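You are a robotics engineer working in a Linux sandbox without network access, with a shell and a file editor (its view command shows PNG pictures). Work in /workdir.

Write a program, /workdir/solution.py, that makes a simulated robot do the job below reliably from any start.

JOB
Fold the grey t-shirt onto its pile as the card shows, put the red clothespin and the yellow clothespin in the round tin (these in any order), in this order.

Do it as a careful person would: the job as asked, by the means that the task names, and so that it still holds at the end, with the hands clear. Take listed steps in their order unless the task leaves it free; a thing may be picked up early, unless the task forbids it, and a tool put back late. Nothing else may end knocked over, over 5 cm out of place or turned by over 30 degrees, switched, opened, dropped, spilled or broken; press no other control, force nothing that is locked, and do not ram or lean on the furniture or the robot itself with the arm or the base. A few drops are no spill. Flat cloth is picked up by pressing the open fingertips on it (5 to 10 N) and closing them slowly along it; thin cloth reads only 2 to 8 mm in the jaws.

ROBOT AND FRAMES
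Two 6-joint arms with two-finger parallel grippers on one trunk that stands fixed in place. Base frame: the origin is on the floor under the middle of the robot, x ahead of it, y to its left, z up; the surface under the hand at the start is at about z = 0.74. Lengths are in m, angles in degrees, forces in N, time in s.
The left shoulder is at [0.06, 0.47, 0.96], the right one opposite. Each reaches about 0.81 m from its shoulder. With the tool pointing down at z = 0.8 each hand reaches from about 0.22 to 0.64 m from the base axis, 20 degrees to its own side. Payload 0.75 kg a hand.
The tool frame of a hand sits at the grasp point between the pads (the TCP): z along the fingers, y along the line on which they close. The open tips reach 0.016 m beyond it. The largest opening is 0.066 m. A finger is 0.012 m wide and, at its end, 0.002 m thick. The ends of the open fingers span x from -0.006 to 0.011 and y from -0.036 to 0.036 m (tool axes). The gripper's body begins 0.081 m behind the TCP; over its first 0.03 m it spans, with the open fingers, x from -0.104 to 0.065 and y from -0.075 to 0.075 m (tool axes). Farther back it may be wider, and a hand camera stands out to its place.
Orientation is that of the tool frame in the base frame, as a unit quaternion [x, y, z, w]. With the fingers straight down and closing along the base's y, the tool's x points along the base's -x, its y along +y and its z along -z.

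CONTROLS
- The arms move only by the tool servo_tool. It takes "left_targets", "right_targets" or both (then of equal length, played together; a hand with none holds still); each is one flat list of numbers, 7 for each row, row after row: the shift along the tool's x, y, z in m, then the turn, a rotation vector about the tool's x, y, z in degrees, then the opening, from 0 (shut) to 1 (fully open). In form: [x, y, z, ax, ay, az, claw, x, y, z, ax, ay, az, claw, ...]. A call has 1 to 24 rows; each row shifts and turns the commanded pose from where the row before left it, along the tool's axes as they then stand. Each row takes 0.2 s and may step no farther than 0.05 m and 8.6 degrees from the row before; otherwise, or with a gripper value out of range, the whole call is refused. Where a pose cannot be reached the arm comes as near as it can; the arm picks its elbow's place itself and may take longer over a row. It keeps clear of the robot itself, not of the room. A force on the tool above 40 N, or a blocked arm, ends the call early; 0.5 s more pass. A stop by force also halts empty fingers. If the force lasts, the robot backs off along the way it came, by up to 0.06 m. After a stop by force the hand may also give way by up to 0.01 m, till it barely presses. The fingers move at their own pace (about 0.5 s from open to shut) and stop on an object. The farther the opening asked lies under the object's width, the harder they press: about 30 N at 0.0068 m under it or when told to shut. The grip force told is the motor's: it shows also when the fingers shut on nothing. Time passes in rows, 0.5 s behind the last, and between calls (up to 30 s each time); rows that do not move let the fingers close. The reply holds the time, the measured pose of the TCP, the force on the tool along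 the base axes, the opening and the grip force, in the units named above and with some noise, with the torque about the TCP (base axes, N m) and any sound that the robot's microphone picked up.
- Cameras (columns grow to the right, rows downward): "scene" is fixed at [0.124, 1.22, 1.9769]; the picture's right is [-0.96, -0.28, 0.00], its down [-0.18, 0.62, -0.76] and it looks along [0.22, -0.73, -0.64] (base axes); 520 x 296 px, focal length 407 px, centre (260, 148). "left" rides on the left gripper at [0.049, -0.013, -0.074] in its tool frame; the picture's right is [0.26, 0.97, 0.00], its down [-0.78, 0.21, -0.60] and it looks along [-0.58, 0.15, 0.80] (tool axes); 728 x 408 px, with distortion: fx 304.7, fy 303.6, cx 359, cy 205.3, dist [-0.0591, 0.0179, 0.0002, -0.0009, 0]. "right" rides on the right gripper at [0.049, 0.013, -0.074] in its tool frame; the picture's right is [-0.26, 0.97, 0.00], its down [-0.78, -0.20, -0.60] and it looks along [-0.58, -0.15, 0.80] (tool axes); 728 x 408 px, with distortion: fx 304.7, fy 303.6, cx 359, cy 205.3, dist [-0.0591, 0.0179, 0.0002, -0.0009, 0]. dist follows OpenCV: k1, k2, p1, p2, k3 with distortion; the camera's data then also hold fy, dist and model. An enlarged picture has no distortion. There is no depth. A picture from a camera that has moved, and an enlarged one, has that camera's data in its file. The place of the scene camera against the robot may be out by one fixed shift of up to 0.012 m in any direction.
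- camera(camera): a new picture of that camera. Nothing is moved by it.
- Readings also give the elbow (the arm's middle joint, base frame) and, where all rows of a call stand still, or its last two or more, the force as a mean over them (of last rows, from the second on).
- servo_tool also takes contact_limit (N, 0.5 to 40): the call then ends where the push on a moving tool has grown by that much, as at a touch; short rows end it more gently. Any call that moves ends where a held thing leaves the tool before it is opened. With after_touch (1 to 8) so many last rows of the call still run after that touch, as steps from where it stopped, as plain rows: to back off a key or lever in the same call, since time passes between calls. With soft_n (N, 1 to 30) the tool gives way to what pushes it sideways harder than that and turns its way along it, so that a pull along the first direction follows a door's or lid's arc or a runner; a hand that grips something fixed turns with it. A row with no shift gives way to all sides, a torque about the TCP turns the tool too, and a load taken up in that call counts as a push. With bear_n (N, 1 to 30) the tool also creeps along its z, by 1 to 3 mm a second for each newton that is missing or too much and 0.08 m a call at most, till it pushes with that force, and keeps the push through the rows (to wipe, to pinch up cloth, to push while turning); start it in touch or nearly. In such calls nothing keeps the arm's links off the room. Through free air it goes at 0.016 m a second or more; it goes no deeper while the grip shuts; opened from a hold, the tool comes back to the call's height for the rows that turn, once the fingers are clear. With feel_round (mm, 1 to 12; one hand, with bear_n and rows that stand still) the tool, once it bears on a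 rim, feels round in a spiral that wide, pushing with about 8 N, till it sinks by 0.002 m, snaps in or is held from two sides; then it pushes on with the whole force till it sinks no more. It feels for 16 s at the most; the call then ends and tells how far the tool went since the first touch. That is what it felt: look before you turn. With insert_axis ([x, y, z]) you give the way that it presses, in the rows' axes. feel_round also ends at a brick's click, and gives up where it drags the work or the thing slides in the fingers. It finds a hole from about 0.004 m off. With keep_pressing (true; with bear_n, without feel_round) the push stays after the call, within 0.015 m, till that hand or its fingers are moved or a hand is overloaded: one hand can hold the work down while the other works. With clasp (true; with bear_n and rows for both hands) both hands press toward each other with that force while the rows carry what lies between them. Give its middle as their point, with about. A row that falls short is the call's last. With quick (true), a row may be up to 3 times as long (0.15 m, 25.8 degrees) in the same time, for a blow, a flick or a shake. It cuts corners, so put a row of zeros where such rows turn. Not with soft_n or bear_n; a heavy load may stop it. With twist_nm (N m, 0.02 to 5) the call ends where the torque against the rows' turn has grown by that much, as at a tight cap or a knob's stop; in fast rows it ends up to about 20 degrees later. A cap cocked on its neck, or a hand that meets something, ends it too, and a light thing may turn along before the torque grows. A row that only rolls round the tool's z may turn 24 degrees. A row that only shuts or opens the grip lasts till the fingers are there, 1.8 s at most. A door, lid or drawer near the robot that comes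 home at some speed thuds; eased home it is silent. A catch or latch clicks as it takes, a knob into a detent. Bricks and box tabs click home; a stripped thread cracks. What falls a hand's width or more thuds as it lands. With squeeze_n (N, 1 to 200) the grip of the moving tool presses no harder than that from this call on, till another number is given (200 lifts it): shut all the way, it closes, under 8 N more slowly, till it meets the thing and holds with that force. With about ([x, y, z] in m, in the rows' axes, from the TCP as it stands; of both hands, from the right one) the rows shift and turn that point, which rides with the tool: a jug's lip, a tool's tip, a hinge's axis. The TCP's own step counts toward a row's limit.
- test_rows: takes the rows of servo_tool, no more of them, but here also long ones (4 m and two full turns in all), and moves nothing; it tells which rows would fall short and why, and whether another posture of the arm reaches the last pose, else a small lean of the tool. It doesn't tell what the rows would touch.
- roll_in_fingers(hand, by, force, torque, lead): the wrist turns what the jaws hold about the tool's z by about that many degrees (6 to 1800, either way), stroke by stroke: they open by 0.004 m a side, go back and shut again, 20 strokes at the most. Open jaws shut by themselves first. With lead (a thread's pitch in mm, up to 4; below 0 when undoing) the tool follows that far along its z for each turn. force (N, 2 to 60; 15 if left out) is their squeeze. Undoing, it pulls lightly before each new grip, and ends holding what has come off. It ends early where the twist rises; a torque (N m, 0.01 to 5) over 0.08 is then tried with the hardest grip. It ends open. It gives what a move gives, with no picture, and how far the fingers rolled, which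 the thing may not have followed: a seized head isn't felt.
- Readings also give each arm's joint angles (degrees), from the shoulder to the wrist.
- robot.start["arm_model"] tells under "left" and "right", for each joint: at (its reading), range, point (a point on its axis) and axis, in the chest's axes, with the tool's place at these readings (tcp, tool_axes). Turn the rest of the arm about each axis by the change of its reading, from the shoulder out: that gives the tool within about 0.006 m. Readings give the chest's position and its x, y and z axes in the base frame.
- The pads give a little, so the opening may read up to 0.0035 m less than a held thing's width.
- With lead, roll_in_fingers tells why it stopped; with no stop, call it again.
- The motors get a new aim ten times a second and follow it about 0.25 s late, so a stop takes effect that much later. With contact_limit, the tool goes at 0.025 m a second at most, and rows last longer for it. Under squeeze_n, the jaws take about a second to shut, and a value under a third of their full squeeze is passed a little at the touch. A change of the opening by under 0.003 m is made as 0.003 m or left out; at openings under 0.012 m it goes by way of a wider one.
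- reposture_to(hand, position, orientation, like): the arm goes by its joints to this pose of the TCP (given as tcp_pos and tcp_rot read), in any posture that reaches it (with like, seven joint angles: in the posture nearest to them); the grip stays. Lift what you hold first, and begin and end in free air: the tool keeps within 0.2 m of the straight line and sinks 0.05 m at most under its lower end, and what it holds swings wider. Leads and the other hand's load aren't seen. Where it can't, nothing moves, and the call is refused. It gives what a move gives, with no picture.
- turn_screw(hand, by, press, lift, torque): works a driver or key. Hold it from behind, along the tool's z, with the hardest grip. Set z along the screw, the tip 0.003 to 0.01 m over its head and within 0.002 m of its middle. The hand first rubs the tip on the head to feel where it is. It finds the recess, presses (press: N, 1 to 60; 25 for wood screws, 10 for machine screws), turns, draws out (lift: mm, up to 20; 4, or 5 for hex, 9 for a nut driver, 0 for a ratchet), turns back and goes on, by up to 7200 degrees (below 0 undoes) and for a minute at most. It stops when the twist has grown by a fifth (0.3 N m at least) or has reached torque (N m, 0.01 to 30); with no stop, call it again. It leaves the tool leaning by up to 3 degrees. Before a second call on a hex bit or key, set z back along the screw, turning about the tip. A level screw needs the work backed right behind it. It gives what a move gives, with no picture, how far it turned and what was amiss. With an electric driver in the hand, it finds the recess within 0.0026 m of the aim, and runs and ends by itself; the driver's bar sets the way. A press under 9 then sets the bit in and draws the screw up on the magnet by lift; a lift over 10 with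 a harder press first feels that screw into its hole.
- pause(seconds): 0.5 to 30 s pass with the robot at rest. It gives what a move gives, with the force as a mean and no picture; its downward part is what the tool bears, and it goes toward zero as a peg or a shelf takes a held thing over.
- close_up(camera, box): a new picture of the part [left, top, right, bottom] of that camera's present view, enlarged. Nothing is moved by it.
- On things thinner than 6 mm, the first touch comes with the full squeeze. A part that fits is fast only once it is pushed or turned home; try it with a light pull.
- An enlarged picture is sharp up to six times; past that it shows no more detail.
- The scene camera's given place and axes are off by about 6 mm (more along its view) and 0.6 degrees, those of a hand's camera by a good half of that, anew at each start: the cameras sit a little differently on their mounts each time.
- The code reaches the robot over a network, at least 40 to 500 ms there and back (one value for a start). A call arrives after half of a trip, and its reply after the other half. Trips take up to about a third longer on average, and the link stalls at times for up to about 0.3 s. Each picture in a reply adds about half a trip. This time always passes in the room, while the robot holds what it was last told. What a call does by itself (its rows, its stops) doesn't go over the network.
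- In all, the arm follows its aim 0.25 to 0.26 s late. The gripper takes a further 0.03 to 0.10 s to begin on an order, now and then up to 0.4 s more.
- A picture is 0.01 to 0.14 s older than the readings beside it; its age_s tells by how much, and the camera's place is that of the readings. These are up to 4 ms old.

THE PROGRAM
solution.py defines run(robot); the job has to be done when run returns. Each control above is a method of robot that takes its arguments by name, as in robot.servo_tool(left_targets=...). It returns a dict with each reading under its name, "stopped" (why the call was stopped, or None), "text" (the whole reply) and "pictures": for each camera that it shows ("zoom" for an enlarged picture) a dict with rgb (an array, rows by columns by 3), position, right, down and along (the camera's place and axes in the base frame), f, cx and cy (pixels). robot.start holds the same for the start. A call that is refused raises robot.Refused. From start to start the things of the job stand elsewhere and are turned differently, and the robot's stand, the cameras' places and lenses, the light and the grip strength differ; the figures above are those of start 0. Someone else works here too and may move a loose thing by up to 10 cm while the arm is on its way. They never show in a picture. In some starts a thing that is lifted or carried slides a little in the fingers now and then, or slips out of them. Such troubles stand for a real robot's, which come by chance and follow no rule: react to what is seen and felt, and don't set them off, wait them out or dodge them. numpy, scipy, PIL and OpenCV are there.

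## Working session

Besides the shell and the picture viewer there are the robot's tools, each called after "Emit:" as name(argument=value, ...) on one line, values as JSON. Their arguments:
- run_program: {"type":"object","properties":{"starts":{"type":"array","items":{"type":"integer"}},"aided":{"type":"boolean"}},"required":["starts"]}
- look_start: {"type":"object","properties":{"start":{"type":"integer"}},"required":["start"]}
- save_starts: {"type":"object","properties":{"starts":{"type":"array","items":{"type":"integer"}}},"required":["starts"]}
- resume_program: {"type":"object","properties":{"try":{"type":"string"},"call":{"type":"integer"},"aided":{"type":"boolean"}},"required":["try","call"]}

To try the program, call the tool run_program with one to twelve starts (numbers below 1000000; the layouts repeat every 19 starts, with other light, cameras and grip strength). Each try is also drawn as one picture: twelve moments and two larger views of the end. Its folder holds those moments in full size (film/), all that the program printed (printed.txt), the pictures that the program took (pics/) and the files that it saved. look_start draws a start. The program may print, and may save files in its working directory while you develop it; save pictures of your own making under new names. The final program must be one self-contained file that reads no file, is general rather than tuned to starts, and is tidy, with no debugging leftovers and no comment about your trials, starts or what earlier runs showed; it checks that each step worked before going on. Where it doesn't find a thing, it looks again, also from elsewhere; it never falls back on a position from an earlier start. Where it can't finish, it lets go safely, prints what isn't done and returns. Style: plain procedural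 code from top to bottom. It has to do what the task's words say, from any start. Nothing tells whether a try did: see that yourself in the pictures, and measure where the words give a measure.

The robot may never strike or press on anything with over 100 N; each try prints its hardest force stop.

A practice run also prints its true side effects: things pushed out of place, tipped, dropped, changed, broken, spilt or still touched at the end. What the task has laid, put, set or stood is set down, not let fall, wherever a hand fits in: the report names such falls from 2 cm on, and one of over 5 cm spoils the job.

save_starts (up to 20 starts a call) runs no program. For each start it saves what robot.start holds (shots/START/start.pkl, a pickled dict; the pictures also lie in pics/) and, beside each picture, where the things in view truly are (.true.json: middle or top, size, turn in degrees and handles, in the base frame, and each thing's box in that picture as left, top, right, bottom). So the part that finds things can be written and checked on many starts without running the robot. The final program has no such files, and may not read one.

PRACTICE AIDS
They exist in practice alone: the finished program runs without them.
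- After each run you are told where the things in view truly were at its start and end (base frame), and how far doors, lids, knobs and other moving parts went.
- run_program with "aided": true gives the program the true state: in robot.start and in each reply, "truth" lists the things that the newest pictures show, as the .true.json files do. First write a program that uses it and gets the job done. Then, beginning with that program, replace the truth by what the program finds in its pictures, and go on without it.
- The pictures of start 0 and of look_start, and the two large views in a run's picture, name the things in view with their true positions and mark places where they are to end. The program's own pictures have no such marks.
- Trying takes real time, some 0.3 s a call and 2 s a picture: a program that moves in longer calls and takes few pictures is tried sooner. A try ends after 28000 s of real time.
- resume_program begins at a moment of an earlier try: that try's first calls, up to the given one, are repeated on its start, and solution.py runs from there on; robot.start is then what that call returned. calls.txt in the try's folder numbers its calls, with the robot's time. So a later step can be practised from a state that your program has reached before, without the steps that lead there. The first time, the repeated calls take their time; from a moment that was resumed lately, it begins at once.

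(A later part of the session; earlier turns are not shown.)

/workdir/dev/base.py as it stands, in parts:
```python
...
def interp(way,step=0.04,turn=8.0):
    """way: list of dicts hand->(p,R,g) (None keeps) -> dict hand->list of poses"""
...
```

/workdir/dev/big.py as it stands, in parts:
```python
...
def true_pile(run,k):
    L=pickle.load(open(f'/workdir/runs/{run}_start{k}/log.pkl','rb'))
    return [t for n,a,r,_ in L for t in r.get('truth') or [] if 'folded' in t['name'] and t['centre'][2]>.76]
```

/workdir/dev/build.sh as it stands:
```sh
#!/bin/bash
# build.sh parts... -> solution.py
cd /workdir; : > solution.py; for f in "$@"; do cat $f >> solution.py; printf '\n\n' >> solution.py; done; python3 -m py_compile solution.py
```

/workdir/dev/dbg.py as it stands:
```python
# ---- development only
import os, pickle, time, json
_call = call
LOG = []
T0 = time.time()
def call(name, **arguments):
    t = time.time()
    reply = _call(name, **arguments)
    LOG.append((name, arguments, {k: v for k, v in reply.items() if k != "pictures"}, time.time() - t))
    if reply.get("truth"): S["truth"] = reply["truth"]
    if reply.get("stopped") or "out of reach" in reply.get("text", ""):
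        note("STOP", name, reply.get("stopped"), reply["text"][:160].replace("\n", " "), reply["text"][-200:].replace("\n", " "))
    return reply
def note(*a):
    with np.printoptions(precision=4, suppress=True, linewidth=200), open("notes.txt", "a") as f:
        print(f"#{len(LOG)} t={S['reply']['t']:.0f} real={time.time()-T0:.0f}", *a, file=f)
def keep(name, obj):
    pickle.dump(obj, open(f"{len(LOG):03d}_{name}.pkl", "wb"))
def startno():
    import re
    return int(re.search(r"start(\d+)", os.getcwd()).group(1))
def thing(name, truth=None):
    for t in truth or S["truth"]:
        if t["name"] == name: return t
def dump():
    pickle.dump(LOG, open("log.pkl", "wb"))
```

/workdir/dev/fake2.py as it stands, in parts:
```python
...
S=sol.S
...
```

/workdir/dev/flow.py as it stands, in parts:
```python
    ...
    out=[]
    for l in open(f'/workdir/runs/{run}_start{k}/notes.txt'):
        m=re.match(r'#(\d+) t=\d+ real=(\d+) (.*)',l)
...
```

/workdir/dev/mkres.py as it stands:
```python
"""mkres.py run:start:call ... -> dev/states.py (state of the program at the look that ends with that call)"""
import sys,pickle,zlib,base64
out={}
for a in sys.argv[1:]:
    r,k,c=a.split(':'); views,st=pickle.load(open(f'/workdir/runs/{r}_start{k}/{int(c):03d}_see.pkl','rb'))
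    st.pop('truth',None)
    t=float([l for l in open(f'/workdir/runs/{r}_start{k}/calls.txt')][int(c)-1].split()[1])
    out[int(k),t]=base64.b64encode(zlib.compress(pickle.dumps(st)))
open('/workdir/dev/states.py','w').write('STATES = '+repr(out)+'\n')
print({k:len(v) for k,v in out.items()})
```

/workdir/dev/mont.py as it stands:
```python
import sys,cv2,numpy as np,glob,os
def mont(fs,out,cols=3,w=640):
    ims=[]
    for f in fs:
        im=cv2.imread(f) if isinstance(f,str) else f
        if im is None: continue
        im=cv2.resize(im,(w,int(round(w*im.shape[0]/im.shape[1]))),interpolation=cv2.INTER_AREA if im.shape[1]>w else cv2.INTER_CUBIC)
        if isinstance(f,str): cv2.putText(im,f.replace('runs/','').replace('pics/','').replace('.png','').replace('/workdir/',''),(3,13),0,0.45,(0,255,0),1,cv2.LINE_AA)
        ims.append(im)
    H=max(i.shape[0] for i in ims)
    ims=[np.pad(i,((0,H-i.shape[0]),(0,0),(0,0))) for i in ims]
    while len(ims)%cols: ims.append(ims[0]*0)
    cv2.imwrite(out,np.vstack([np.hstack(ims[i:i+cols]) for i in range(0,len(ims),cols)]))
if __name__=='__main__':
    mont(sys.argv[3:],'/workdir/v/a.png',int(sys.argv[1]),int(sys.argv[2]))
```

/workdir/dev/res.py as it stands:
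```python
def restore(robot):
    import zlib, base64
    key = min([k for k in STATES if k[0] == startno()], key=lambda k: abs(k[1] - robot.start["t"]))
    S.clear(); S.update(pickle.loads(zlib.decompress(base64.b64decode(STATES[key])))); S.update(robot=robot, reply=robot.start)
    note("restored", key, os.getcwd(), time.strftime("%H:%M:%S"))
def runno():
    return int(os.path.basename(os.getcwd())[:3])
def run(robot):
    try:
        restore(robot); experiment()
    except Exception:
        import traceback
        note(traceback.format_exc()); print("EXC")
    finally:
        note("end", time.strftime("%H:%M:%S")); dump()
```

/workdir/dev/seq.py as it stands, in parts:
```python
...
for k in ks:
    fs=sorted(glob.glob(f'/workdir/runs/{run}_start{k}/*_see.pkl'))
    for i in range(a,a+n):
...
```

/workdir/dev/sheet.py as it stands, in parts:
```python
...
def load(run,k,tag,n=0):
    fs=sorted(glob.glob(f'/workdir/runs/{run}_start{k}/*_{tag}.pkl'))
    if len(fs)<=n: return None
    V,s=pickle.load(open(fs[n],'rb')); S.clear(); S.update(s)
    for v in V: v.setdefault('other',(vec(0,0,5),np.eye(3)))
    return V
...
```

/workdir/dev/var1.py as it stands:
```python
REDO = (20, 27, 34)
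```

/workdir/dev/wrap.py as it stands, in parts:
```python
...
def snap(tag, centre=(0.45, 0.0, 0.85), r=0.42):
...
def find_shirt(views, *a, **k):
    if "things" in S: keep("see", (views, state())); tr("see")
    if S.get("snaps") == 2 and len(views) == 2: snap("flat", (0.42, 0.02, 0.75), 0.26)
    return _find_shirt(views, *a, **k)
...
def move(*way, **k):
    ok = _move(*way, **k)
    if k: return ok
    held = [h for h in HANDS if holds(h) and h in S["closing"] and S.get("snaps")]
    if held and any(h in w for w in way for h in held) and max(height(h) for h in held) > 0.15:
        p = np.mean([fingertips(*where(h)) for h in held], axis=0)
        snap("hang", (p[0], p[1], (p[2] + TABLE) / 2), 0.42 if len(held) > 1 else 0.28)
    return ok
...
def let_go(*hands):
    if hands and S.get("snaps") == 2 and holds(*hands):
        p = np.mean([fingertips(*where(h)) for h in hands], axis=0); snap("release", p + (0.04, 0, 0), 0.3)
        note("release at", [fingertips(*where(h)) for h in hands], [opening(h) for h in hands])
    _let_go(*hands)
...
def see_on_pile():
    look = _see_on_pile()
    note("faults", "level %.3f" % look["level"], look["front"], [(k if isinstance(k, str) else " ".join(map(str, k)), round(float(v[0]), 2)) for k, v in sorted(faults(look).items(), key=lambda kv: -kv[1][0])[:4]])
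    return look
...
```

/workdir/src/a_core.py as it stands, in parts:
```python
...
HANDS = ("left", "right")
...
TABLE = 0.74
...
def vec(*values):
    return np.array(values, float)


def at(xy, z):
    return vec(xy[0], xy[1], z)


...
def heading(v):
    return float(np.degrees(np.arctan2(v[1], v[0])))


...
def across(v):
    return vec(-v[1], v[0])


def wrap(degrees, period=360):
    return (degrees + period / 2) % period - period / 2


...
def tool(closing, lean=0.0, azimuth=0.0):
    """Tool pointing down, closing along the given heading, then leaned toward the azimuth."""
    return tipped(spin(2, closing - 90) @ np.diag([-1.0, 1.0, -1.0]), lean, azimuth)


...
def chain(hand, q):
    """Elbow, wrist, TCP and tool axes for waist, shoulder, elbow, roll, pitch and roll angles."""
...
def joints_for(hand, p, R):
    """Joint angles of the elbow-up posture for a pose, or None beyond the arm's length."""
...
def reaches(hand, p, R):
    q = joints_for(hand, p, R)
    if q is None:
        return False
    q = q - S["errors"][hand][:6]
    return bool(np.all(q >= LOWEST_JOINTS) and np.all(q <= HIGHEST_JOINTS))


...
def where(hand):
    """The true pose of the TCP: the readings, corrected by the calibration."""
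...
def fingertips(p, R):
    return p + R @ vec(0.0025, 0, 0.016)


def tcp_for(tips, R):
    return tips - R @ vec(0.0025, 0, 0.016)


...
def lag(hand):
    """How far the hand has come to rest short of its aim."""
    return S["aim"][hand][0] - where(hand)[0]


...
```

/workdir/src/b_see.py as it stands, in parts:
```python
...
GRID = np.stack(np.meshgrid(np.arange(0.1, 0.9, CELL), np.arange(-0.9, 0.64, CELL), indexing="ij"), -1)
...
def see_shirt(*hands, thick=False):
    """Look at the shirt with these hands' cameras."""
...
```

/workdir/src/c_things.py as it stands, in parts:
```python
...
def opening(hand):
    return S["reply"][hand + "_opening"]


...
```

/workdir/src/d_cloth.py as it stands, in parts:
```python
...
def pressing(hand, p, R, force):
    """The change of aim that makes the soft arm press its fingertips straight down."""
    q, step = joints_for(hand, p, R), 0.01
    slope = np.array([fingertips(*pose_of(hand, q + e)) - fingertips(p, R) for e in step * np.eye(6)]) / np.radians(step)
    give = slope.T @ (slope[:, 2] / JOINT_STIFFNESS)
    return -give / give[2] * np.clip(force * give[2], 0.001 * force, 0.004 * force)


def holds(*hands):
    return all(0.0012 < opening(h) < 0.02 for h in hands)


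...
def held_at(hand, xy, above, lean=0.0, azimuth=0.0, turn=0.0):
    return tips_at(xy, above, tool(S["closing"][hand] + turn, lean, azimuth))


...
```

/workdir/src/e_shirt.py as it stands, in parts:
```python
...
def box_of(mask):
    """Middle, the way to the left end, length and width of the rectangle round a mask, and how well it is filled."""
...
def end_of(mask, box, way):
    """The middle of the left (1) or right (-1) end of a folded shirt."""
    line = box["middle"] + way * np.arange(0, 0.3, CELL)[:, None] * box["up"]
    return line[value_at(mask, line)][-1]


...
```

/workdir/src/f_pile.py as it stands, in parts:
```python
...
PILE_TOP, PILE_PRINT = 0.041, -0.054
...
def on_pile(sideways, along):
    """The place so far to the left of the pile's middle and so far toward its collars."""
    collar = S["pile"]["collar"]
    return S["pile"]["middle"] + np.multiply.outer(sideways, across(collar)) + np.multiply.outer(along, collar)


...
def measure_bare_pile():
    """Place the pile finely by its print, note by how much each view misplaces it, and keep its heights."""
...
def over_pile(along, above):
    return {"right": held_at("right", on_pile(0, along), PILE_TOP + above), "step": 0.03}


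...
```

```bash
cd /workdir; echo 'REDO = ()' > dev/var1.py; python dev/mkres.py 019:35:134; cat > dev/x_edge.py <<'E'
def edge_grip(fold, up, lean, slide, asym):
    R = min((tool(heading(up) + f, lean, heading(up)) for f in (0, 180)), key=lambda R: abs(joints_for("right", at(fold, TABLE + 0.04), R)[5]))
    upper = R[:, 1] * np.sign(R[2, 1])
    def low(along, above, w=1.0):
        return tcp_for(at(fold + along * up, TABLE + above) + (0.033 * w + 0.001) * upper, R)
    move({"right": (low(-0.025, 0.11), R, 1.0)}, {"right": (low(-0.025, 0.04), R, 1.0)}, {"right": (low(-0.02, 0.018), R, 1.0), "step": 0.015})
    off = np.clip(lag("right"), -0.012, 0.012) + pressing("right", low(0, 0), R, 2.5)
    move({"right": (low(-0.015, 0) + off, None, None), "rows": 3}, {"right": (low(slide, 0) + off, None, None), "step": 0.012}, {"rows": 1})
    note("slid", fingertips(*where("right")), S["reply"]["right_force"]); snap("slid", at(fold, 0.77), 0.15)
    move({"right": (low(slide, 0, 1 - asym) + off, None, 0.1), "rows": 5}, {"right": (None, None, 0.0)})
    note("shut", fingertips(*where("right")), opening("right"), S["reply"]["right_grasp_force"]); snap("shut", at(fold, 0.77), 0.15)
    S["closing"]["right"] = heading(R[:2, 1])

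def experiment():
    shirt = see_shirt(*HANDS, thick=True); box = box_of(shirt["mask"])
    measure_bare_pile()
    up, fold = box["up"], end_of(shirt["mask"], box, -1)
    points = GRID[shirt["mask"]] - fold
    fold = fold + across(up) * np.percentile(points[np.abs(points @ up - 0.05) < 0.025] @ across(up), (1, 99)).mean()
    note("fold", fold)
    edge_grip(fold, up, 52, 0.018, 0.5)
    if not holds("right"): return
    hang = box["length"] - 0.025
    move({"right": held_at("right", fold + 0.06 * up, 0.08, 30, heading(up)), "step": 0.035},
         {"right": held_at("right", fold + 0.45 * hang * up, 0.75 * hang), "step": 0.035},
         {"right": held_at("right", fold + 0.55 * hang * up, hang + 0.1), "step": 0.035})
    S["closing"]["right"] += wrap(heading(-S["pile"]["collar"]) - heading(up))
    far_edge, release = box["length"] / 2 - 0.022, 0.03
    move(over_pile(far_edge + 0.035, hang + 0.05), {"rows": 3})
    heights, spans = hang * vec(0.1, 0.4, 0.67, 0.89, 1.0), hang * vec(0.97, 0.81, 0.55, 0.2, 0.0)
    az = heading(S["pile"]["collar"])
    move(*[{"right": held_at("right", on_pile(0, far_edge + 0.035 * (above - release) / (hang - release) - np.interp(above, heights, spans)),
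                             PILE_TOP + above, 30 * (1 - above / hang), az), "step": 0.03} for above in (*heights[:0:-1], release)])
    let_go("right")
    see_on_pile()
E
dev/build.sh src/[a-g]_*.py dev/dbg.py dev/wrap.py dev/var1.py dev/states.py dev/res.py dev/x_edge.py; cat dev/fake2.py | head -60; sed -n 128,136p runs/019_start35/calls.txt | cut -c1-100
```

```text
{(35, 301.9): 7032}
"""dry run with real survey data and scripted perception"""
import sys; sys.path.insert(0,'/workdir/dev')
from fake import *
import glob
k=int(sys.argv[1]); d=f'/tmp/fake_start{k}'; os.makedirs(d,exist_ok=True); os.chdir(d)
if os.path.exists('notes.txt'): os.remove('notes.txt')
V,E=pickle.load(open(glob.glob(f'/workdir/runs/00[56]_start{k%19}/027_survey.pkl')[0],'rb'))
S=sol.S
for x in V: x.setdefault('other',(np.array([0,0,5.]),np.eye(3)))
def survey():
    for q in sol.SURVEY: sol.views_from(q)
    S['errors']=E; sol.map_table(V); S['things']={n:sol.find_thing(V[4:],n) for n in sol.SIZE}; S['heap']=sol.find_shirt(V[-2:])['mask']
    S['errors']={h:np.zeros(12) for h in E}; return []
sol.survey=survey
sol.find_thing0=sol.find_thing
def ft(views,n): return sol.find_thing0(views,n) if len(views)>4 else S['things'][n]
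sol.find_thing=ft
sol.opening=lambda h:0.01
sol.keep=lambda *a:None
exec(open(sys.argv[2]).read())
f=Fake(k); sol.run(f); report(f); jumps(f); print(open('notes.txt').read() if len(sys.argv)>3 else ''.join(l for l in open('notes.txt') if not l.startswith('#') or 'Trace' in l))
128 284.4 s servo_tool
129 288.9 s servo_tool
130 289.1 s close_up
131 296.1 s servo_tool
132 301.3 s servo_tool
133 301.5 s camera
134 301.9 s camera
135 302.2 s close_up
136 305.8 s servo_tool
```

```bash
cd /workdir; cat > /tmp/ik.py <<'E'
import sys; sys.path.insert(0,'/workdir/dev')
from big import *
V=load('019','35','see',7)
print(S['things'],S['errors']['right'][:6])
for fold in (vec(.377,-.094),vec(.36,-.11),vec(.42,-.07)):
  for f in (0,180):
    R=tool(90+f,52,90); p=at(fold,TABLE+.04)
    print(fold,f,np.round(joints_for('right',p,R)),reaches('right',p,R), np.round(chain('right',joints_for('right',p,R))[1],2), np.round(R[:,0],2))
E
python /tmp/ik.py
```

```text
{'tin': (array([0.678, 0.383]), 0.0), 'red': (array([0.54, 0.4 ]), 38.298453471873145), 'yellow': (array([0.421, 0.4  ]), 61.97097984085795)} [-0.805  0.116 -0.482  1.883  0.571  0.715]
[ 0.377 -0.094] 0 [ 35.  38. 111.  96.  41. -50.] True [ 0.38 -0.25  0.9 ] [-1.  0. -0.]
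[ 0.377 -0.094] 180 [ 35.  38. 111.  96.  41. 130.] True [ 0.38 -0.25  0.9 ] [ 1. -0. -0.]
[ 0.36 -0.11] 0 [ 34.  36. 117.  99.  41. -55.] True [ 0.36 -0.27  0.9 ] [-1.  0. -0.]
[ 0.36 -0.11] 180 [ 34.  36. 117.  99.  41. 125.] True [ 0.36 -0.27  0.9 ] [ 1. -0. -0.]
[ 0.42 -0.07] 0 [ 34.  43.  99.  87.  41. -38.] True [ 0.42 -0.23  0.9 ] [-1.  0. -0.]
[ 0.42 -0.07] 180 [ 34.  43.  99.  87.  41. 142.] True [ 0.42 -0.23  0.9 ] [ 1. -0. -0.]
```

Emit:
resume_program(try="019_start35", call=132, aided=true)

```text
start 35: the program ran to its end; ended at 322 s after 16 calls; force stops 0; side effects: none; picture: runs/020_start35/film.png
truly, at the start (base frame, m): grey t-shirt middle [0.488, -0.127, 0.766], its own corners (two of the hem, then the upper outer ends) [[0.431, -0.145, 0.746], [0.462, -0.101, 0.742], [0.495, -0.162, 0.741], [0.5, 0.018, 0.747]], the middle of its top edge [0.531, -0.093, 0.742], 20% lying open; red clothespin middle [0.353, 0.315, 0.745], turned 38.0 degrees; tin top [0.597, 0.161, 0.744], turned -80.0 degrees; yellow clothespin middle [0.423, 0.179, 0.745], turned -116.0 degrees; round tin middle [0.597, 0.161, 0.765], turned -80.0 degrees
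truly, at the end (base frame, m): grey t-shirt middle [0.38, 0.016, 0.753], its own corners (two of the hem, then the upper outer ends) [[0.443, 0.107, 0.767], [0.363, 0.081, 0.783], [0.425, 0.059, 0.745], [0.339, 0.042, 0.756]], the middle of its top edge [0.396, 0.141, 0.743], 28% lying open; red clothespin middle [0.538, 0.401, 0.745], turned 39.0 degrees; tin top [0.676, 0.384, 0.744], turned -67.0 degrees; yellow clothespin middle [0.419, 0.402, 0.745], turned -118.0 degrees; folded grey t-shirt middle [0.543, -0.468, 0.75], turned -93.0 degrees; folded grey t-shirt middle [0.545, -0.471, 0.771], turned -90.0 degrees
```

```bash
cd /workdir; cut -c1-250 runs/020_start35/notes.txt; ls runs/020_start35; python dev/mont.py 2 700 runs/020_start35/*.jpg
```

```text
#0 t=301 real=1257 restored (35, 301.9) /workdir/runs/020_start35 06:54:53
#3 t=302 real=1261 see {'centre': [0.38, 0.016, 0.753], 'corners': [[0.477, -0.094, 0.756], [0.492, 0.126, 0.747], [0.288, 0.135, 0.746], [0.267, -0.078, 0.757]], 'top_z': 0.796, 'own_corners': [[0.443, 0.107, 0.767], [0.363, 0.081, 0.783], [0.425, 0
#5 t=302 real=1262 > box_of
#5 t=302 real=1262 < box_of L 0.246 W 0.216 F 0.92
#5 t=302 real=1262 > measure_bare_pile
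#11 t=311 real=1272 pile {'centre': [0.38, 0.016, 0.753], 'corners': [[0.477, -0.094, 0.756], [0.492, 0.126, 0.747], [0.288, 0.135, 0.746], [0.267, -0.078, 0.757]], 'top_z': 0.796, 'own_corners': [[0.443, 0.107, 0.767], [0.363, 0.081, 0.783], [0.425,
#11 t=311 real=1272 < measure_bare_pile (array([[ 0.0004, -0.0005],
       [-0.0003, -0.    ],
       [-0.0001,  0.0005]]), array([ 0.5453, -0.47  ]))
#11 t=311 real=1272 fold [ 0.3759 -0.0936]
#13 t=319 real=1279 slid [ 0.3276 -0.1187  0.8051] [-5.6, -6.6, 4.6]
#15 t=321 real=1282 shut [ 0.3154 -0.1411  0.7988] 0.0 18.4
#16 t=321 real=1283 end 06:55:19
003_see.pkl
005_flat.jpg
011_zoom.pkl
014_slid.jpg
016_shut.jpg
calls.txt
film
film.png
log.pkl
notes.txt
pics
printed.txt
solution.py
```

View /workdir/v/a.png

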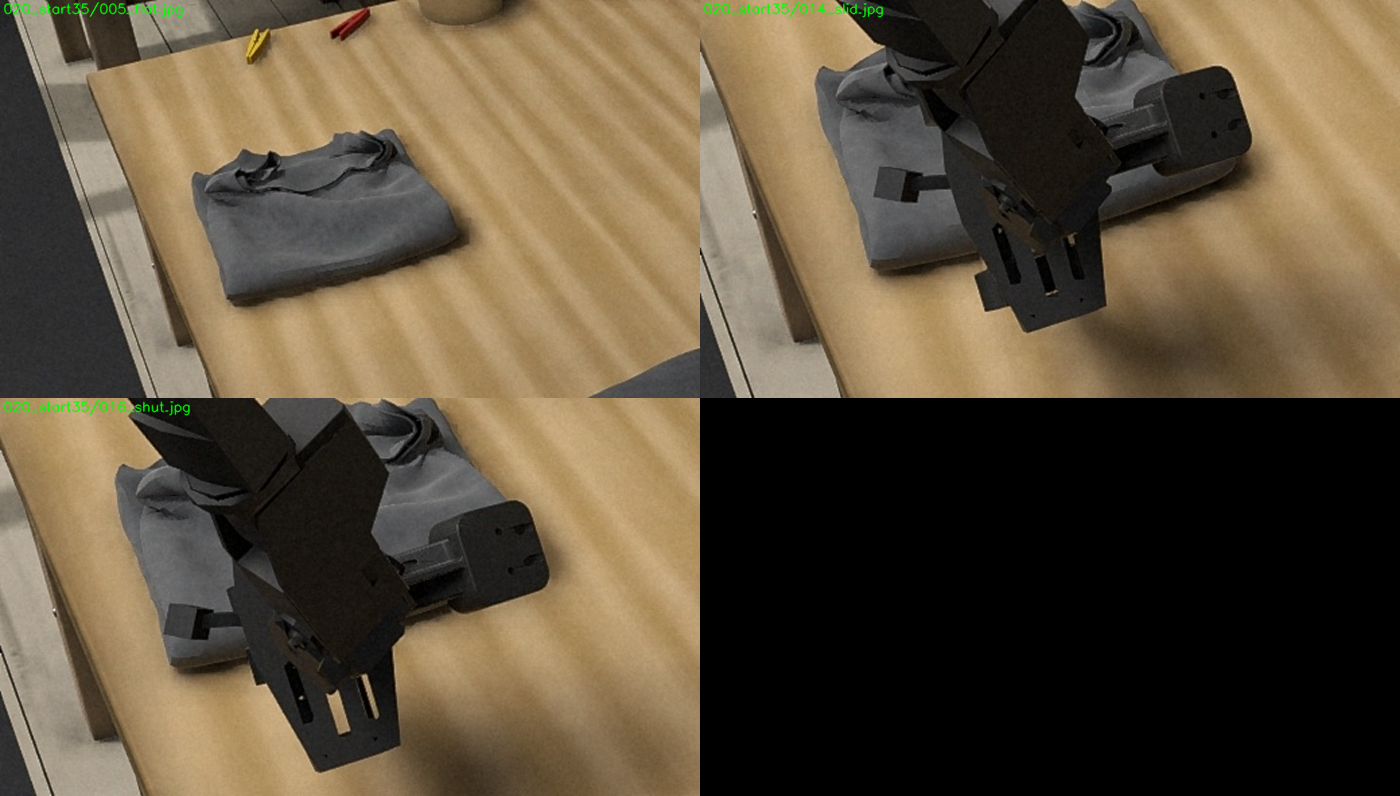

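```bash
cd /workdir; python - <<'E'
import pickle
L=pickle.load(open('runs/020_start35/log.pkl','rb'))
for n,a,r,t in L[10:]:
    if n=='servo_tool': print(len(a['right_targets'])//7, r['right_tcp_pos'], r['right_joint angles'], r['stopped'], r['text'][:700].replace('\n',' | '),'\n')
s=pickle.load(open('shots/0/start.pkl','rb'))
print(s['arm_model']['right'])
E
```

```text
19 [0.3507, -0.1241, 0.8075] [33.2, 29.1, 0.0, 120.6, 93.8, 40.7, -51.5] None t: 316.8 | left_tcp_pos: [0.2354, 0.2341, 1.3667] | left_tcp_rot: [-0.337, 0.85, -0.35, -0.204] | left_force: [-2.4, 0.6, -4.7] | left_wrist_torque: [-0.07, -0.05, 0.11] | left_opening: 0.0644 | left_grasp_force: 0.1 | left_joint angles: [24.4, -5.0, 0.0, 42.9, 51.3, 114.1, 101.5] | left_elbow: [0.0901, 0.4559, 1.2641] | right_tcp_pos: [0.3507, -0.1241, 0.8075] | right_tcp_rot: [-0.019, 0.903, 0.428, 0.006] | right_force: [4.0, 4.5, -1.3] | right_wrist_torque: [-0.28, -0.15, -0.07] | right_opening: 0.0659 | right_grasp_force: 0.0 | right_joint angles: [33.2, 29.1, 0.0, 120.6, 93.8, 40.7, -51.5] | right_elbow: [0.226, -0.3617, 1.1931] | right joints allow a turn about the tool's z of: [220.0, -120.0] | chest position: [-0.0001, 

7 [0.3201, -0.1319, 0.8106] [35.0, 25.8, 0.0, 127.5, 99.8, 40.5, -57.0] None t: 319.0 | left_tcp_pos: [0.2354, 0.2342, 1.3667] | left_tcp_rot: [-0.337, 0.85, -0.35, -0.204] | left_force: [-2.4, 0.2, -5.1] | left_wrist_torque: [-0.05, -0.08, 0.15] | left_opening: 0.0644 | left_grasp_force: 0.2 | left_joint angles: [24.4, -5.0, 0.0, 42.9, 51.3, 114.1, 101.5] | left_elbow: [0.0901, 0.4559, 1.2641] | right_tcp_pos: [0.3201, -0.1319, 0.8106] | right_tcp_rot: [-0.017, 0.902, 0.431, 0.005] | right_force: [-5.6, -6.6, 4.6] | right_wrist_torque: [0.25, 0.09, 0.26] | right_opening: 0.0659 | right_grasp_force: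 0.1 | right_joint angles: [35.0, 25.8, 0.0, 127.5, 99.8, 40.5, -57.0] | right_elbow: [0.2111, -0.364, 1.2042] | right joints allow a turn about the tool's z of: [230.0, -120.0] | chest position: [-0.0001, 0 

6 [0.3079, -0.1543, 0.8047] [32.8, 24.8, 0.0, 131.8, 100.1, 41.7, -60.5] None t: 321.3 | left_tcp_pos: [0.2354, 0.2342, 1.3667] | left_tcp_rot: [-0.337, 0.85, -0.35, -0.204] | left_force: [-1.8, -0.9, -2.9] | left_wrist_torque: [0.02, -0.06, 0.13] | left_opening: 0.0644 | left_grasp_force: 0.1 | left_joint angles: [24.4, -5.0, 0.0, 42.9, 51.3, 114.1, 101.5] | left_elbow: [0.0901, 0.4559, 1.2641] | right_tcp_pos: [0.3079, -0.1543, 0.8047] | right_tcp_rot: [-0.016, 0.905, 0.425, 0.0] | right_force: [7.0, 5.6, -9.0] | right_wrist_torque: [-0.32, -0.1, -0.07] | right_opening: 0.0 | right_grasp_force: 18.4 | right_joint angles: [32.8, 24.8, 0.0, 131.8, 100.1, 41.7, -60.5] | right_elbow: [0.211, -0.3728, 1.207] | right joints allow a turn about the tool's z of: [230.0, -110.0] | chest position: [-0.0001, 0.00 

{'at': [54.01, 26.21, 0.0, 70.16, -0.01, 84.5, 53.82], 'range': [[-175.0, 175.0], [-104.0, 70.0], [0.0, 0.0], [2.0, 178.0], [-175.0, 175.0], [-105.0, 126.0], [-175.0, 175.0]], 'point': [[0.06, -0.47, -0.048], [0.06, -0.47, 0.0], [0.06, -0.47, 0.0], [0.1692, -0.3196, 0.2429], [0.286, -0.1587, 0.2207], [0.3444, -0.0783, 0.2096], [0.3435, -0.0796, 0.1048]], 'axis': [[0.0, 0.0, 1.0], [-0.8091, 0.5876, 0.0], [0.0, 0.0, 0.0], [-0.8091, 0.5876, 0.0], [0.584, 0.8042, -0.111], [-0.8092, 0.5876, -0.0001], [-0.0089, -0.0124, -0.9999]], 'slides': [False, False, False, False, False, False, False], 'tcp': [0.3427, -0.0808, 0.0099], 'tool_axes': [[-1.0, -0.0025, 0.0081], [-0.0026, 0.9999, -0.0124], [-0.0081, -0.0124, -0.9999]]}
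```

```bash
cd /workdir; sed -i 's/edge_grip(fold, up, 52,/edge_grip(fold, up, 50,/' dev/x_edge.py; cat > dev/bx.sh <<'E'
#!/bin/bash
cd /workdir; dev/build.sh src/[a-g]_*.py dev/dbg.py dev/wrap.py dev/var1.py dev/states.py dev/res.py "$@"
E
chmod +x dev/bx.sh; dev/bx.sh dev/x_edge.py
```

```text
(no output)
```

Emit:
resume_program(try="019_start35", call=132, aided=true)

```text
start 35: the program ran to its end; ended at 345 s after 29 calls; force stops 1, the hardest at 40 N; side effects: none; picture: runs/021_start35/film.png
truly, at the start (base frame, m): grey t-shirt middle [0.488, -0.127, 0.766], its own corners (two of the hem, then the upper outer ends) [[0.431, -0.145, 0.746], [0.462, -0.101, 0.742], [0.495, -0.162, 0.741], [0.5, 0.018, 0.747]], the middle of its top edge [0.531, -0.093, 0.742], 20% lying open; red clothespin middle [0.353, 0.315, 0.745], turned 38.0 degrees; tin top [0.597, 0.161, 0.744], turned -80.0 degrees; yellow clothespin middle [0.423, 0.179, 0.745], turned -116.0 degrees; round tin middle [0.597, 0.161, 0.765], turned -80.0 degrees
truly, at the end (base frame, m): grey t-shirt middle [0.569, -0.47, 0.804], its own corners (two of the hem, then the upper outer ends) [[0.603, -0.443, 0.783], [0.634, -0.522, 0.783], [0.646, -0.434, 0.811], [0.61, -0.493, 0.803]], the middle of its top edge [0.664, -0.462, 0.785], 22% lying open; red clothespin middle [0.538, 0.401, 0.745], turned 39.0 degrees; tin top [0.676, 0.384, 0.744], turned -67.0 degrees; yellow clothespin middle [0.419, 0.402, 0.745], turned -118.0 degrees
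```

```bash
cd /workdir; cat > dev/xv.sh <<'E'
#!/bin/bash
cd /workdir; d=$(ls -d runs/* | tail -1); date; grep -v "^ \|see {\|box_of\|measure_bare" $d/notes.txt | cut -c1-230
r=${d:5:3}; k=${d##*start}; python dev/wipes.py $r $k all 2 both 2>/dev/null && cp v/a.png v/w.png
python dev/mont.py 3 520 $(ls $d/*.jpg | grep -v flat) v/w.png
E
chmod +x dev/xv.sh; dev/xv.sh
```

```text
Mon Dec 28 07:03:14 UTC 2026
#0 t=301 real=10 restored (35, 301.9) /workdir/runs/021_start35 06:57:23
#11 t=311 real=26 pile {'centre': [0.38, 0.016, 0.753], 'corners': [[0.477, -0.094, 0.756], [0.492, 0.126, 0.747], [0.288, 0.135, 0.746], [0.267, -0.078, 0.757]], 'top_z': 0.796, 'own_corners': [[0.443, 0.107, 0.767], [0.363, 0.08
#11 t=311 real=27 fold [ 0.3764 -0.0943]
#13 t=318 real=34 STOP servo_tool stopped in row 6 (right hand): the force on the tool passed its limit at 40 N (the readings are from after the stop); the commanded pose is now the measured one t: 318.4 left_tcp_pos: [0.2354, 0.2
#13 t=318 real=34 slid [ 0.3817 -0.0879  0.7667] [2.4, 3.3, -1.2]
#15 t=321 real=51 shut [ 0.3742 -0.0691  0.7472] 0.0041 23.9
#22 t=334 real=237 release at [array([ 0.4354, -0.47  ,  0.8113])] [0.0037]
#29 t=344 real=286 pile {'centre': [0.569, -0.47, 0.804], 'corners': [[0.663, -0.574, 0.794], [0.679, -0.419, 0.791], [0.471, -0.388, 0.797], [0.468, -0.541, 0.793]], 'top_z': 0.838, 'own_corners': [[0.603, -0.443, 0.783], [0.634,
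#29 t=344 real=286 faults level 0.044 True [('aside 0.08', 2.4), ('short 0.045 -0.118', 1.8), ('short -0.045 -0.118', 1.6), ('along', 1.43)]
#29 t=344 real=286 end 07:02:00
```

View /workdir/v/a.png

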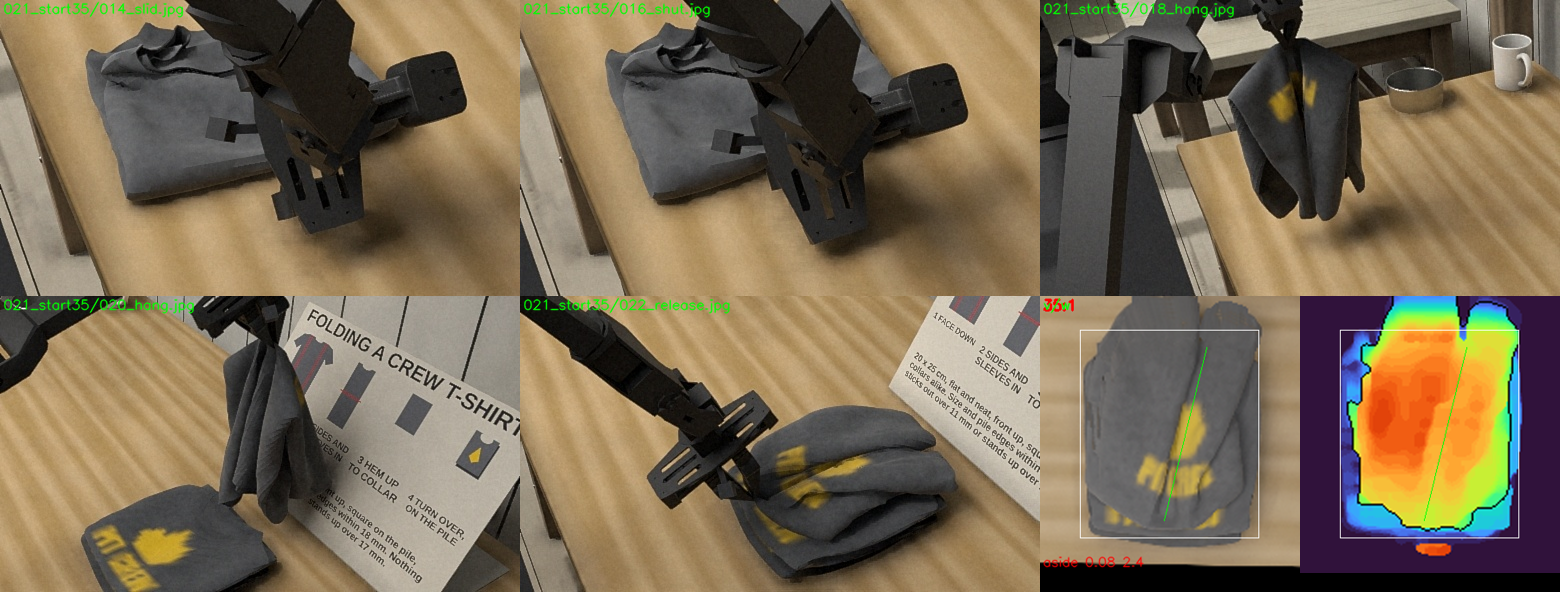

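```bash
cd /workdir; python dev/wipes.py 019 19,20,21,24,25,28,32,33,34,35,37 first 6 both; cp v/a.png v/b.png; python dev/wipes.py 018 3,4,6,7,9,10,11,12,14,16,17 first 6 both; cat dev/st3.py
```

```text
import sys,pickle,time; sys.path.insert(0,'/workdir/dev')
from big import *
def px(s,a): return int(round((.149-s)*1000)),int(round((.159-a)*1000))
def tiles(V,look,label='',mend=None):
    xy=on_pile(SIDEWAYS,ALONG)+S['misplaced'][0]; H=np.where(look['mask'],look['heights'],0)
    rgb=cv2.remap(V[0]['picture']['rgb'],pixels_of(V[0],np.dstack([xy,H+TABLE+PILE_TOP]))[0],None,cv2.INTER_LINEAR)
    hm=cv2.applyColorMap(np.clip((look['heights']+.026)/.1*255,0,255).astype(np.uint8),cv2.COLORMAP_TURBO)
    hm[look['mask']&~grown(look['mask'],-.002)]=0
    out=[]
    for im in ((255*(rgb[...,::-1]/255)**.7).astype(np.uint8),hm):
        im=cv2.resize(im[::-1,::-1],None,fx=2,fy=2,interpolation=cv2.INTER_CUBIC).copy()
        cv2.rectangle(im,px(.1025,.12),px(-.1025,-.12),(255,255,255),1)
        if look['line'] is not None: cv2.line(im,px(look['line'](.1),.1),px(look['line'](-.1),-.1),(0,255,0),1)
        if mend is not None: cv2.arrowedLine(im,px(*mend[0]),px(*(mend[0]+mend[1])),(255,0,255),2,tipLength=.25)
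        out.append(im)
    cv2.putText(out[0],str(label),(3,16),0,.55,(0,0,255),2)
    return out
def look_from(V):
    g=see_on_pile.__globals__; old=g['pile_views']; g['pile_views']=lambda:V
    try: return see_on_pile()
    finally: g['pile_views']=old
def bare_from(V):
    g=see_on_pile.__globals__; old=g['pile_views']; g['pile_views']=lambda:V
    try: measure_bare_pile()
    finally: g['pile_views']=old
def worst(F,n=4): return [(k if isinstance(k,str) else ' '.join(map(str,k)),round(float(v[0]),2)) for k,v in sorted(F.items(),key=lambda kv:-kv[1][0])[:n]]
```

View /workdir/v/b.png

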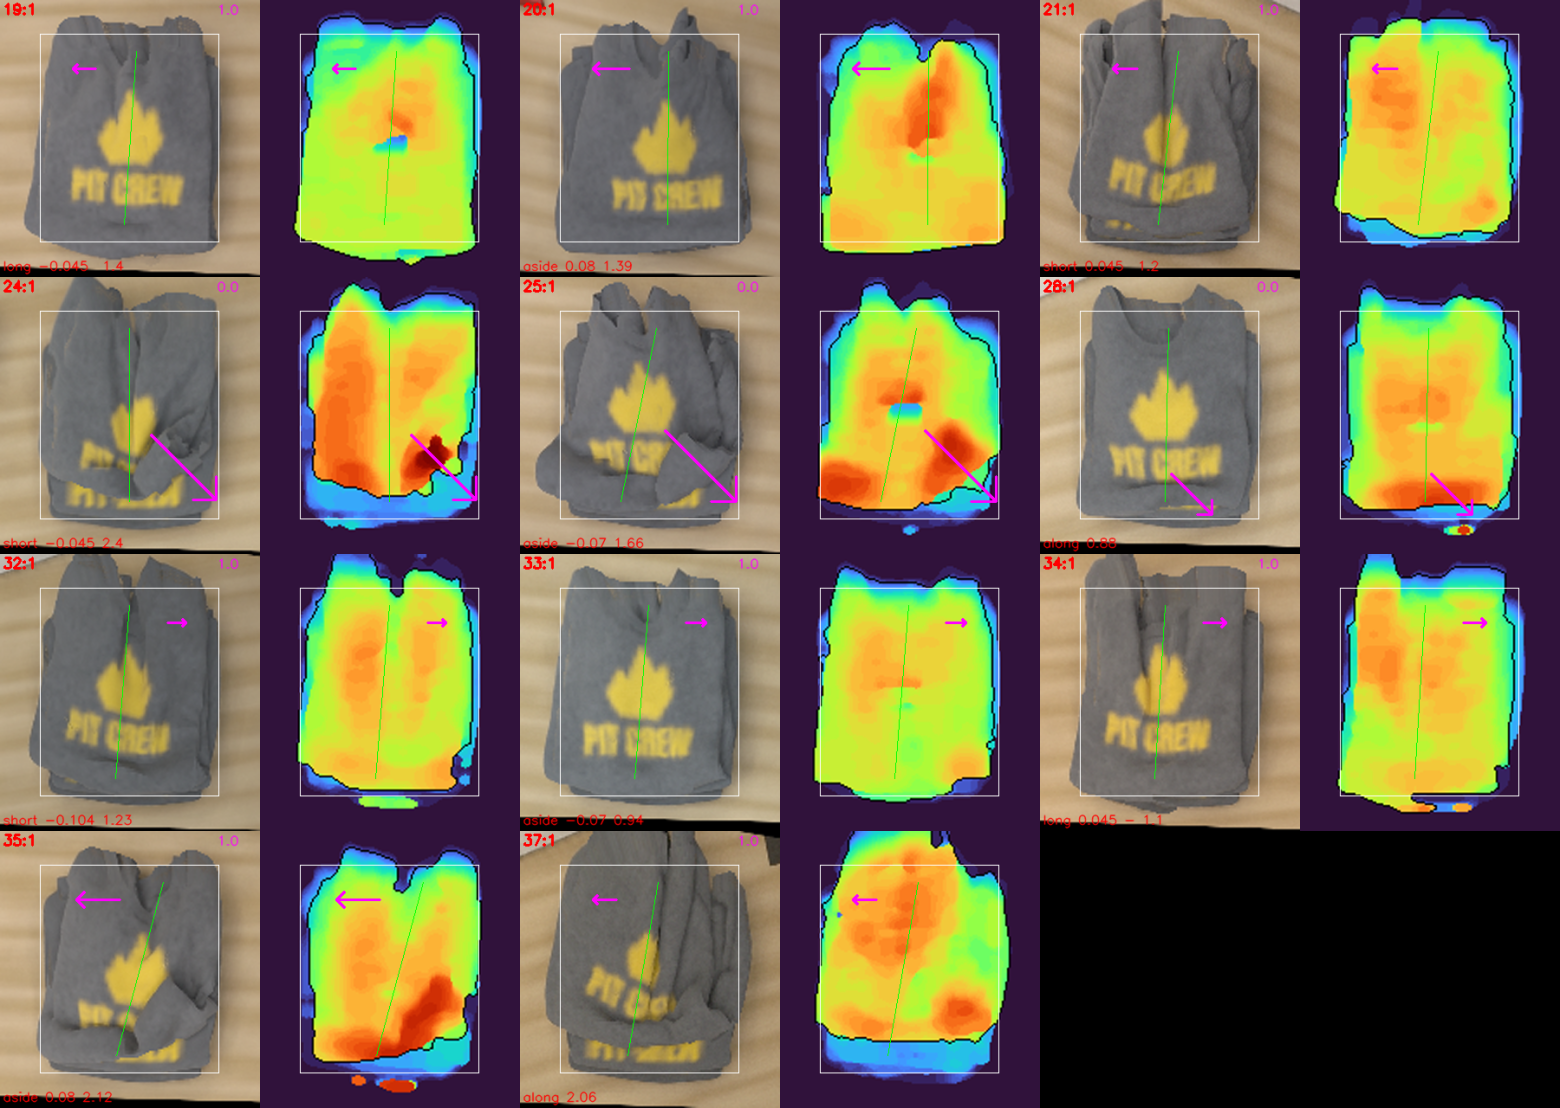

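View /workdir/v/a.png

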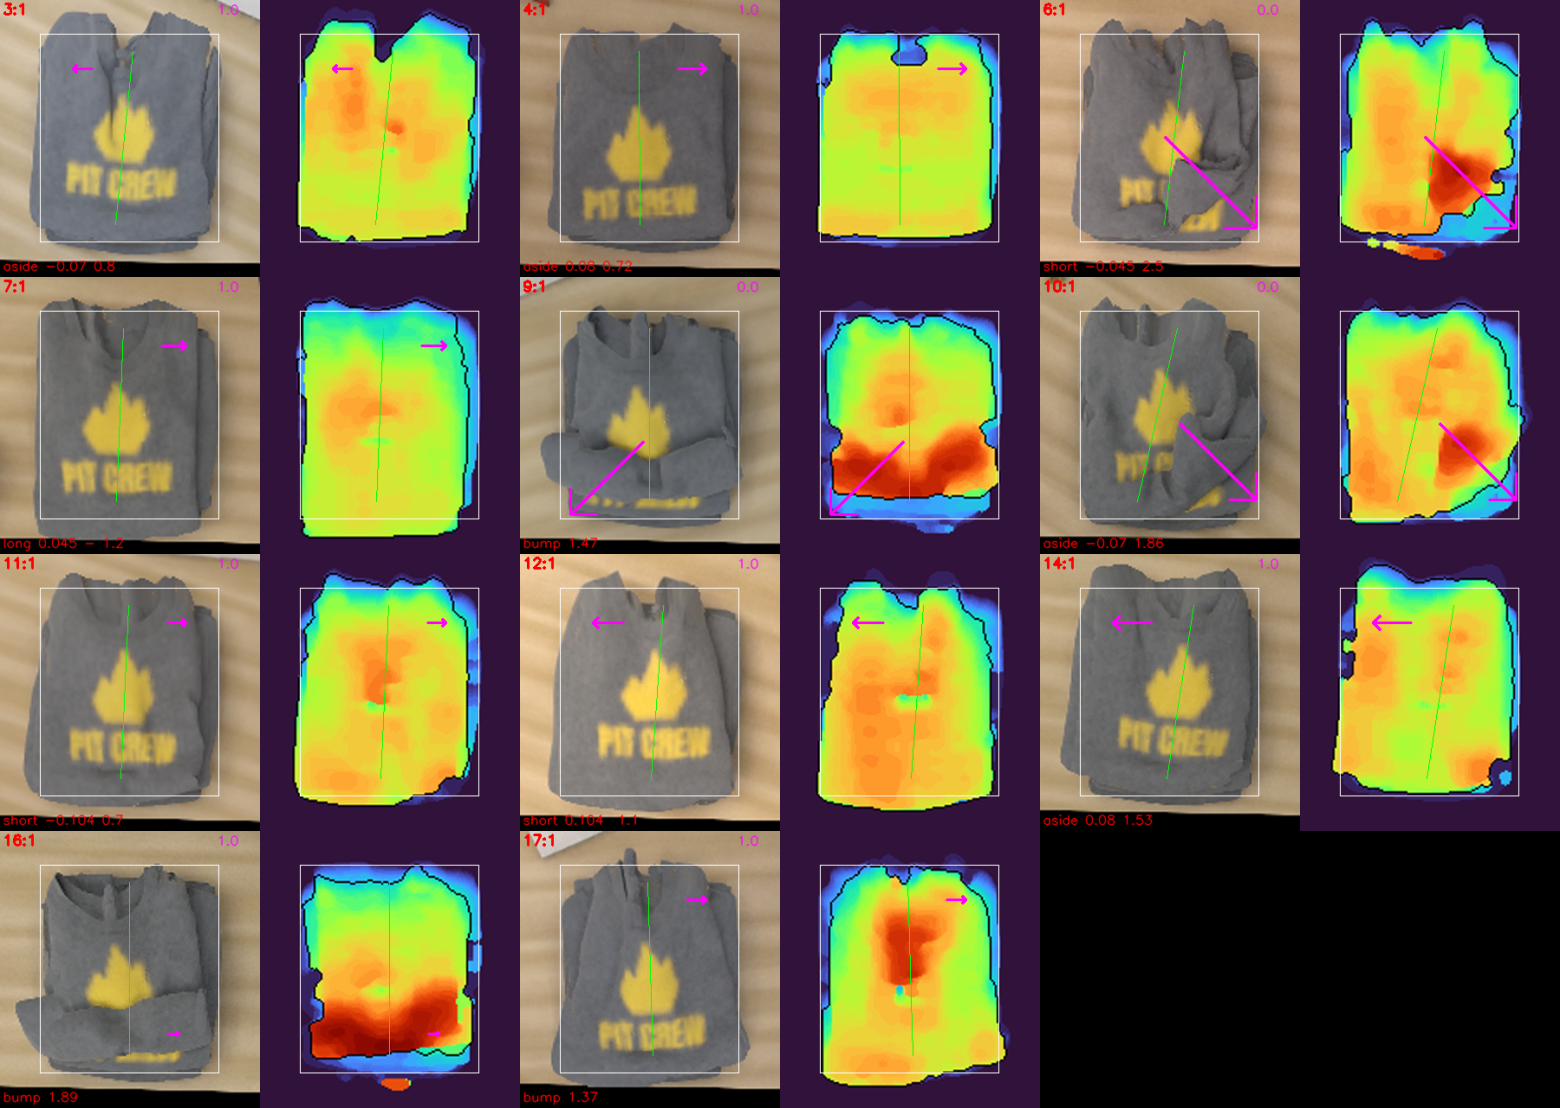

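```bash
cd /workdir; cat > /tmp/t2.py <<'E'
import sys,glob,os,re,pickle; sys.path.insert(0,'/workdir/dev')
from big import *
flop={6:'R',10:'R',24:'R',25:'R',35:'R',37:'R',9:'all',16:'all',28:'end'}
for run in ('018','019'):
  for k in range(40):
    f=f'/workdir/runs/{run}_start{k}/notes.txt'
    if not os.path.exists(f): continue
    t=open(f).read()
    m=re.search(r'#(\d+) .*> put_on_pile',t)
    if not m or '< put_on_pile' not in t: continue
    a=int(m[1]); tt=t[m.start():t.index('< put_on_pile')]
    sees=sorted(glob.glob(f'/workdir/runs/{run}_start{k}/*_see.pkl')); n=max(i for i,s in enumerate(sees) if int(os.path.basename(s)[:3])<=a)
    V=load(run,k,'see',n); g=see_on_pile.__globals__
    sh=find_shirt(V,TABLE+.016); box=box_of(sh['mask']); up=box['up']; far=-across(up)
    ps=re.findall(r"#(\d+) .* pinch .*?array\(\[(.*?)\]\).*'op', (.*?), .*'tips', array\(\[(.*?)\]",tt)
    c,tg,op,tp=ps[-1]; tg=vec(*eval(tg)); tp=vec(*eval(tp))[:2]
    L=pickle.load(open(f'/workdir/runs/{run}_start{k}/log.pkl','rb'))
    S['reply']=L[int(c)-2][2]; pre=fingertips(*where('right'))[:2]
    tr=eval(re.findall(r'see (\{.*\})',t[:m.start()])[-1]); C=np.array(tr['corners'])[:,:2]; ce=np.array(tr['centre'])[:2]
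    mid=GRID[sh['mask']].mean(0)
    print(run,'%2d'%k,'%-4s'%flop.get(k,''),len(ps),'op %.1f'%(1000*float(op)),'up %.0f'%heading(up),'pre far %5.1f up %5.1f'%(1000*(pre-tg)@far,1000*(pre-tg)@up),'post far %5.1f up %5.1f'%(1000*(tp-tg)@far,1000*(tp-tg)@up),'target-mask %5.1f target-box %5.1f target-com %5.1f'%(1000*(tg-mid)@far,1000*(tg-C.mean(0))@far,1000*(tg-ce)@far), 'W %.3f'%box['width'])
E
python /tmp/t2.py
```

```text
018  3      1 op 6.5 up 87 pre far   2.2 up   0.8 post far  -4.9 up  -4.5 target-mask  -1.5 target-box  -1.8 target-com  -1.5 W 0.203
018  4      1 op 6.8 up 88 pre far   3.7 up   3.1 post far  -3.6 up  -2.4 target-mask  -0.3 target-box  -7.0 target-com  -5.9 W 0.203
018  6 R    1 op 7.4 up 87 pre far   4.7 up   0.2 post far  -5.9 up  -4.2 target-mask  -1.7 target-box   1.2 target-com  -3.6 W 0.211
018  7      1 op 8.1 up 89 pre far   1.0 up   3.3 post far  -5.5 up  -3.3 target-mask  -0.5 target-box  -8.4 target-com  -8.5 W 0.194
018  9 all  2 op 7.9 up 87 pre far  -2.1 up  -1.8 post far  -4.5 up  -5.8 target-mask  -6.2 target-box  -1.9 target-com  -3.4 W 0.214
018 10 R    1 op 7.0 up 89 pre far   0.9 up  -0.1 post far  -5.3 up  -5.0 target-mask  -0.8 target-box  16.7 target-com   8.9 W 0.212
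018 11      1 op 7.5 up 91 pre far   2.7 up   4.3 post far  -2.1 up   3.0 target-mask  -3.3 target-box   1.9 target-com  -0.5 W 0.212
018 12      2 op 7.2 up 88 pre far   0.8 up   1.4 post far  -4.4 up  -3.6 target-mask  -1.4 target-box  -9.1 target-com  -9.8 W 0.219
018 14      1 op 7.1 up 85 pre far   3.2 up   3.2 post far  -4.6 up  -3.7 target-mask  -1.0 target-box  -7.2 target-com -14.4 W 0.214
018 16 all  2 op 9.0 up 90 pre far  -1.5 up  -0.5 post far  -7.3 up  -5.9 target-mask  -2.7 target-box   0.0 target-com   0.0 W 0.206
018 17      1 op 7.6 up 85 pre far   0.5 up   4.2 post far  -4.9 up  -4.4 target-mask  -0.0 target-box   1.9 target-com  -2.5 W 0.226
019 19      1 op 6.0 up 88 pre far   1.6 up   2.3 post far  -6.3 up  -2.8 target-mask  -3.4 target-box  -8.3 target-com  -3.6 W 0.215
019 20      2 op 7.6 up 86 pre far   0.2 up   8.8 post far  -0.5 up   0.2 target-mask  -1.4 target-box  -1.0 target-com  -1.8 W 0.217
019 21      1 op 6.4 up 88 pre far  -0.7 up   4.0 post far  -6.5 up  -3.3 target-mask  -1.6 target-box  -4.3 target-com  -1.9 W 0.212
019 24 R    1 op 6.8 up 82 pre far   3.9 up   0.0 post far  -5.2 up  -5.2 target-mask   2.9 target-box   9.3 target-com  -1.0 W 0.218
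019 25 R    2 op 7.7 up 88 pre far  -0.7 up  -0.8 post far  -4.6 up  -4.2 target-mask  -2.3 target-box  -4.0 target-com  -3.1 W 0.213
019 28 end  1 op 6.2 up 86 pre far   2.9 up   1.4 post far  -3.9 up  -5.2 target-mask  -2.6 target-box  -1.3 target-com   0.2 W 0.209
019 32      1 op 6.8 up 87 pre far  -0.5 up   6.8 post far  -1.2 up   0.1 target-mask  -3.0 target-box  -4.7 target-com  -1.5 W 0.211
019 33      1 op 8.2 up 86 pre far   2.4 up   1.7 post far  -5.2 up  -2.7 target-mask  -2.8 target-box -14.8 target-com  -9.4 W 0.213
019 34      1 op 6.6 up 86 pre far   3.1 up   4.3 post far  -5.6 up  -3.8 target-mask  -1.1 target-box  -5.1 target-com  -5.5 W 0.205
019 35 R    1 op 6.7 up 89 pre far   2.7 up   1.5 post far  -7.2 up  -4.9 target-mask  -1.9 target-box  -3.2 target-com  -2.3 W 0.216
019 37 R    1 op 7.8 up 87 pre far   3.1 up   2.1 post far  -1.6 up  -1.9 target-mask  -0.4 target-box   9.5 target-com  11.6 W 0.217
```

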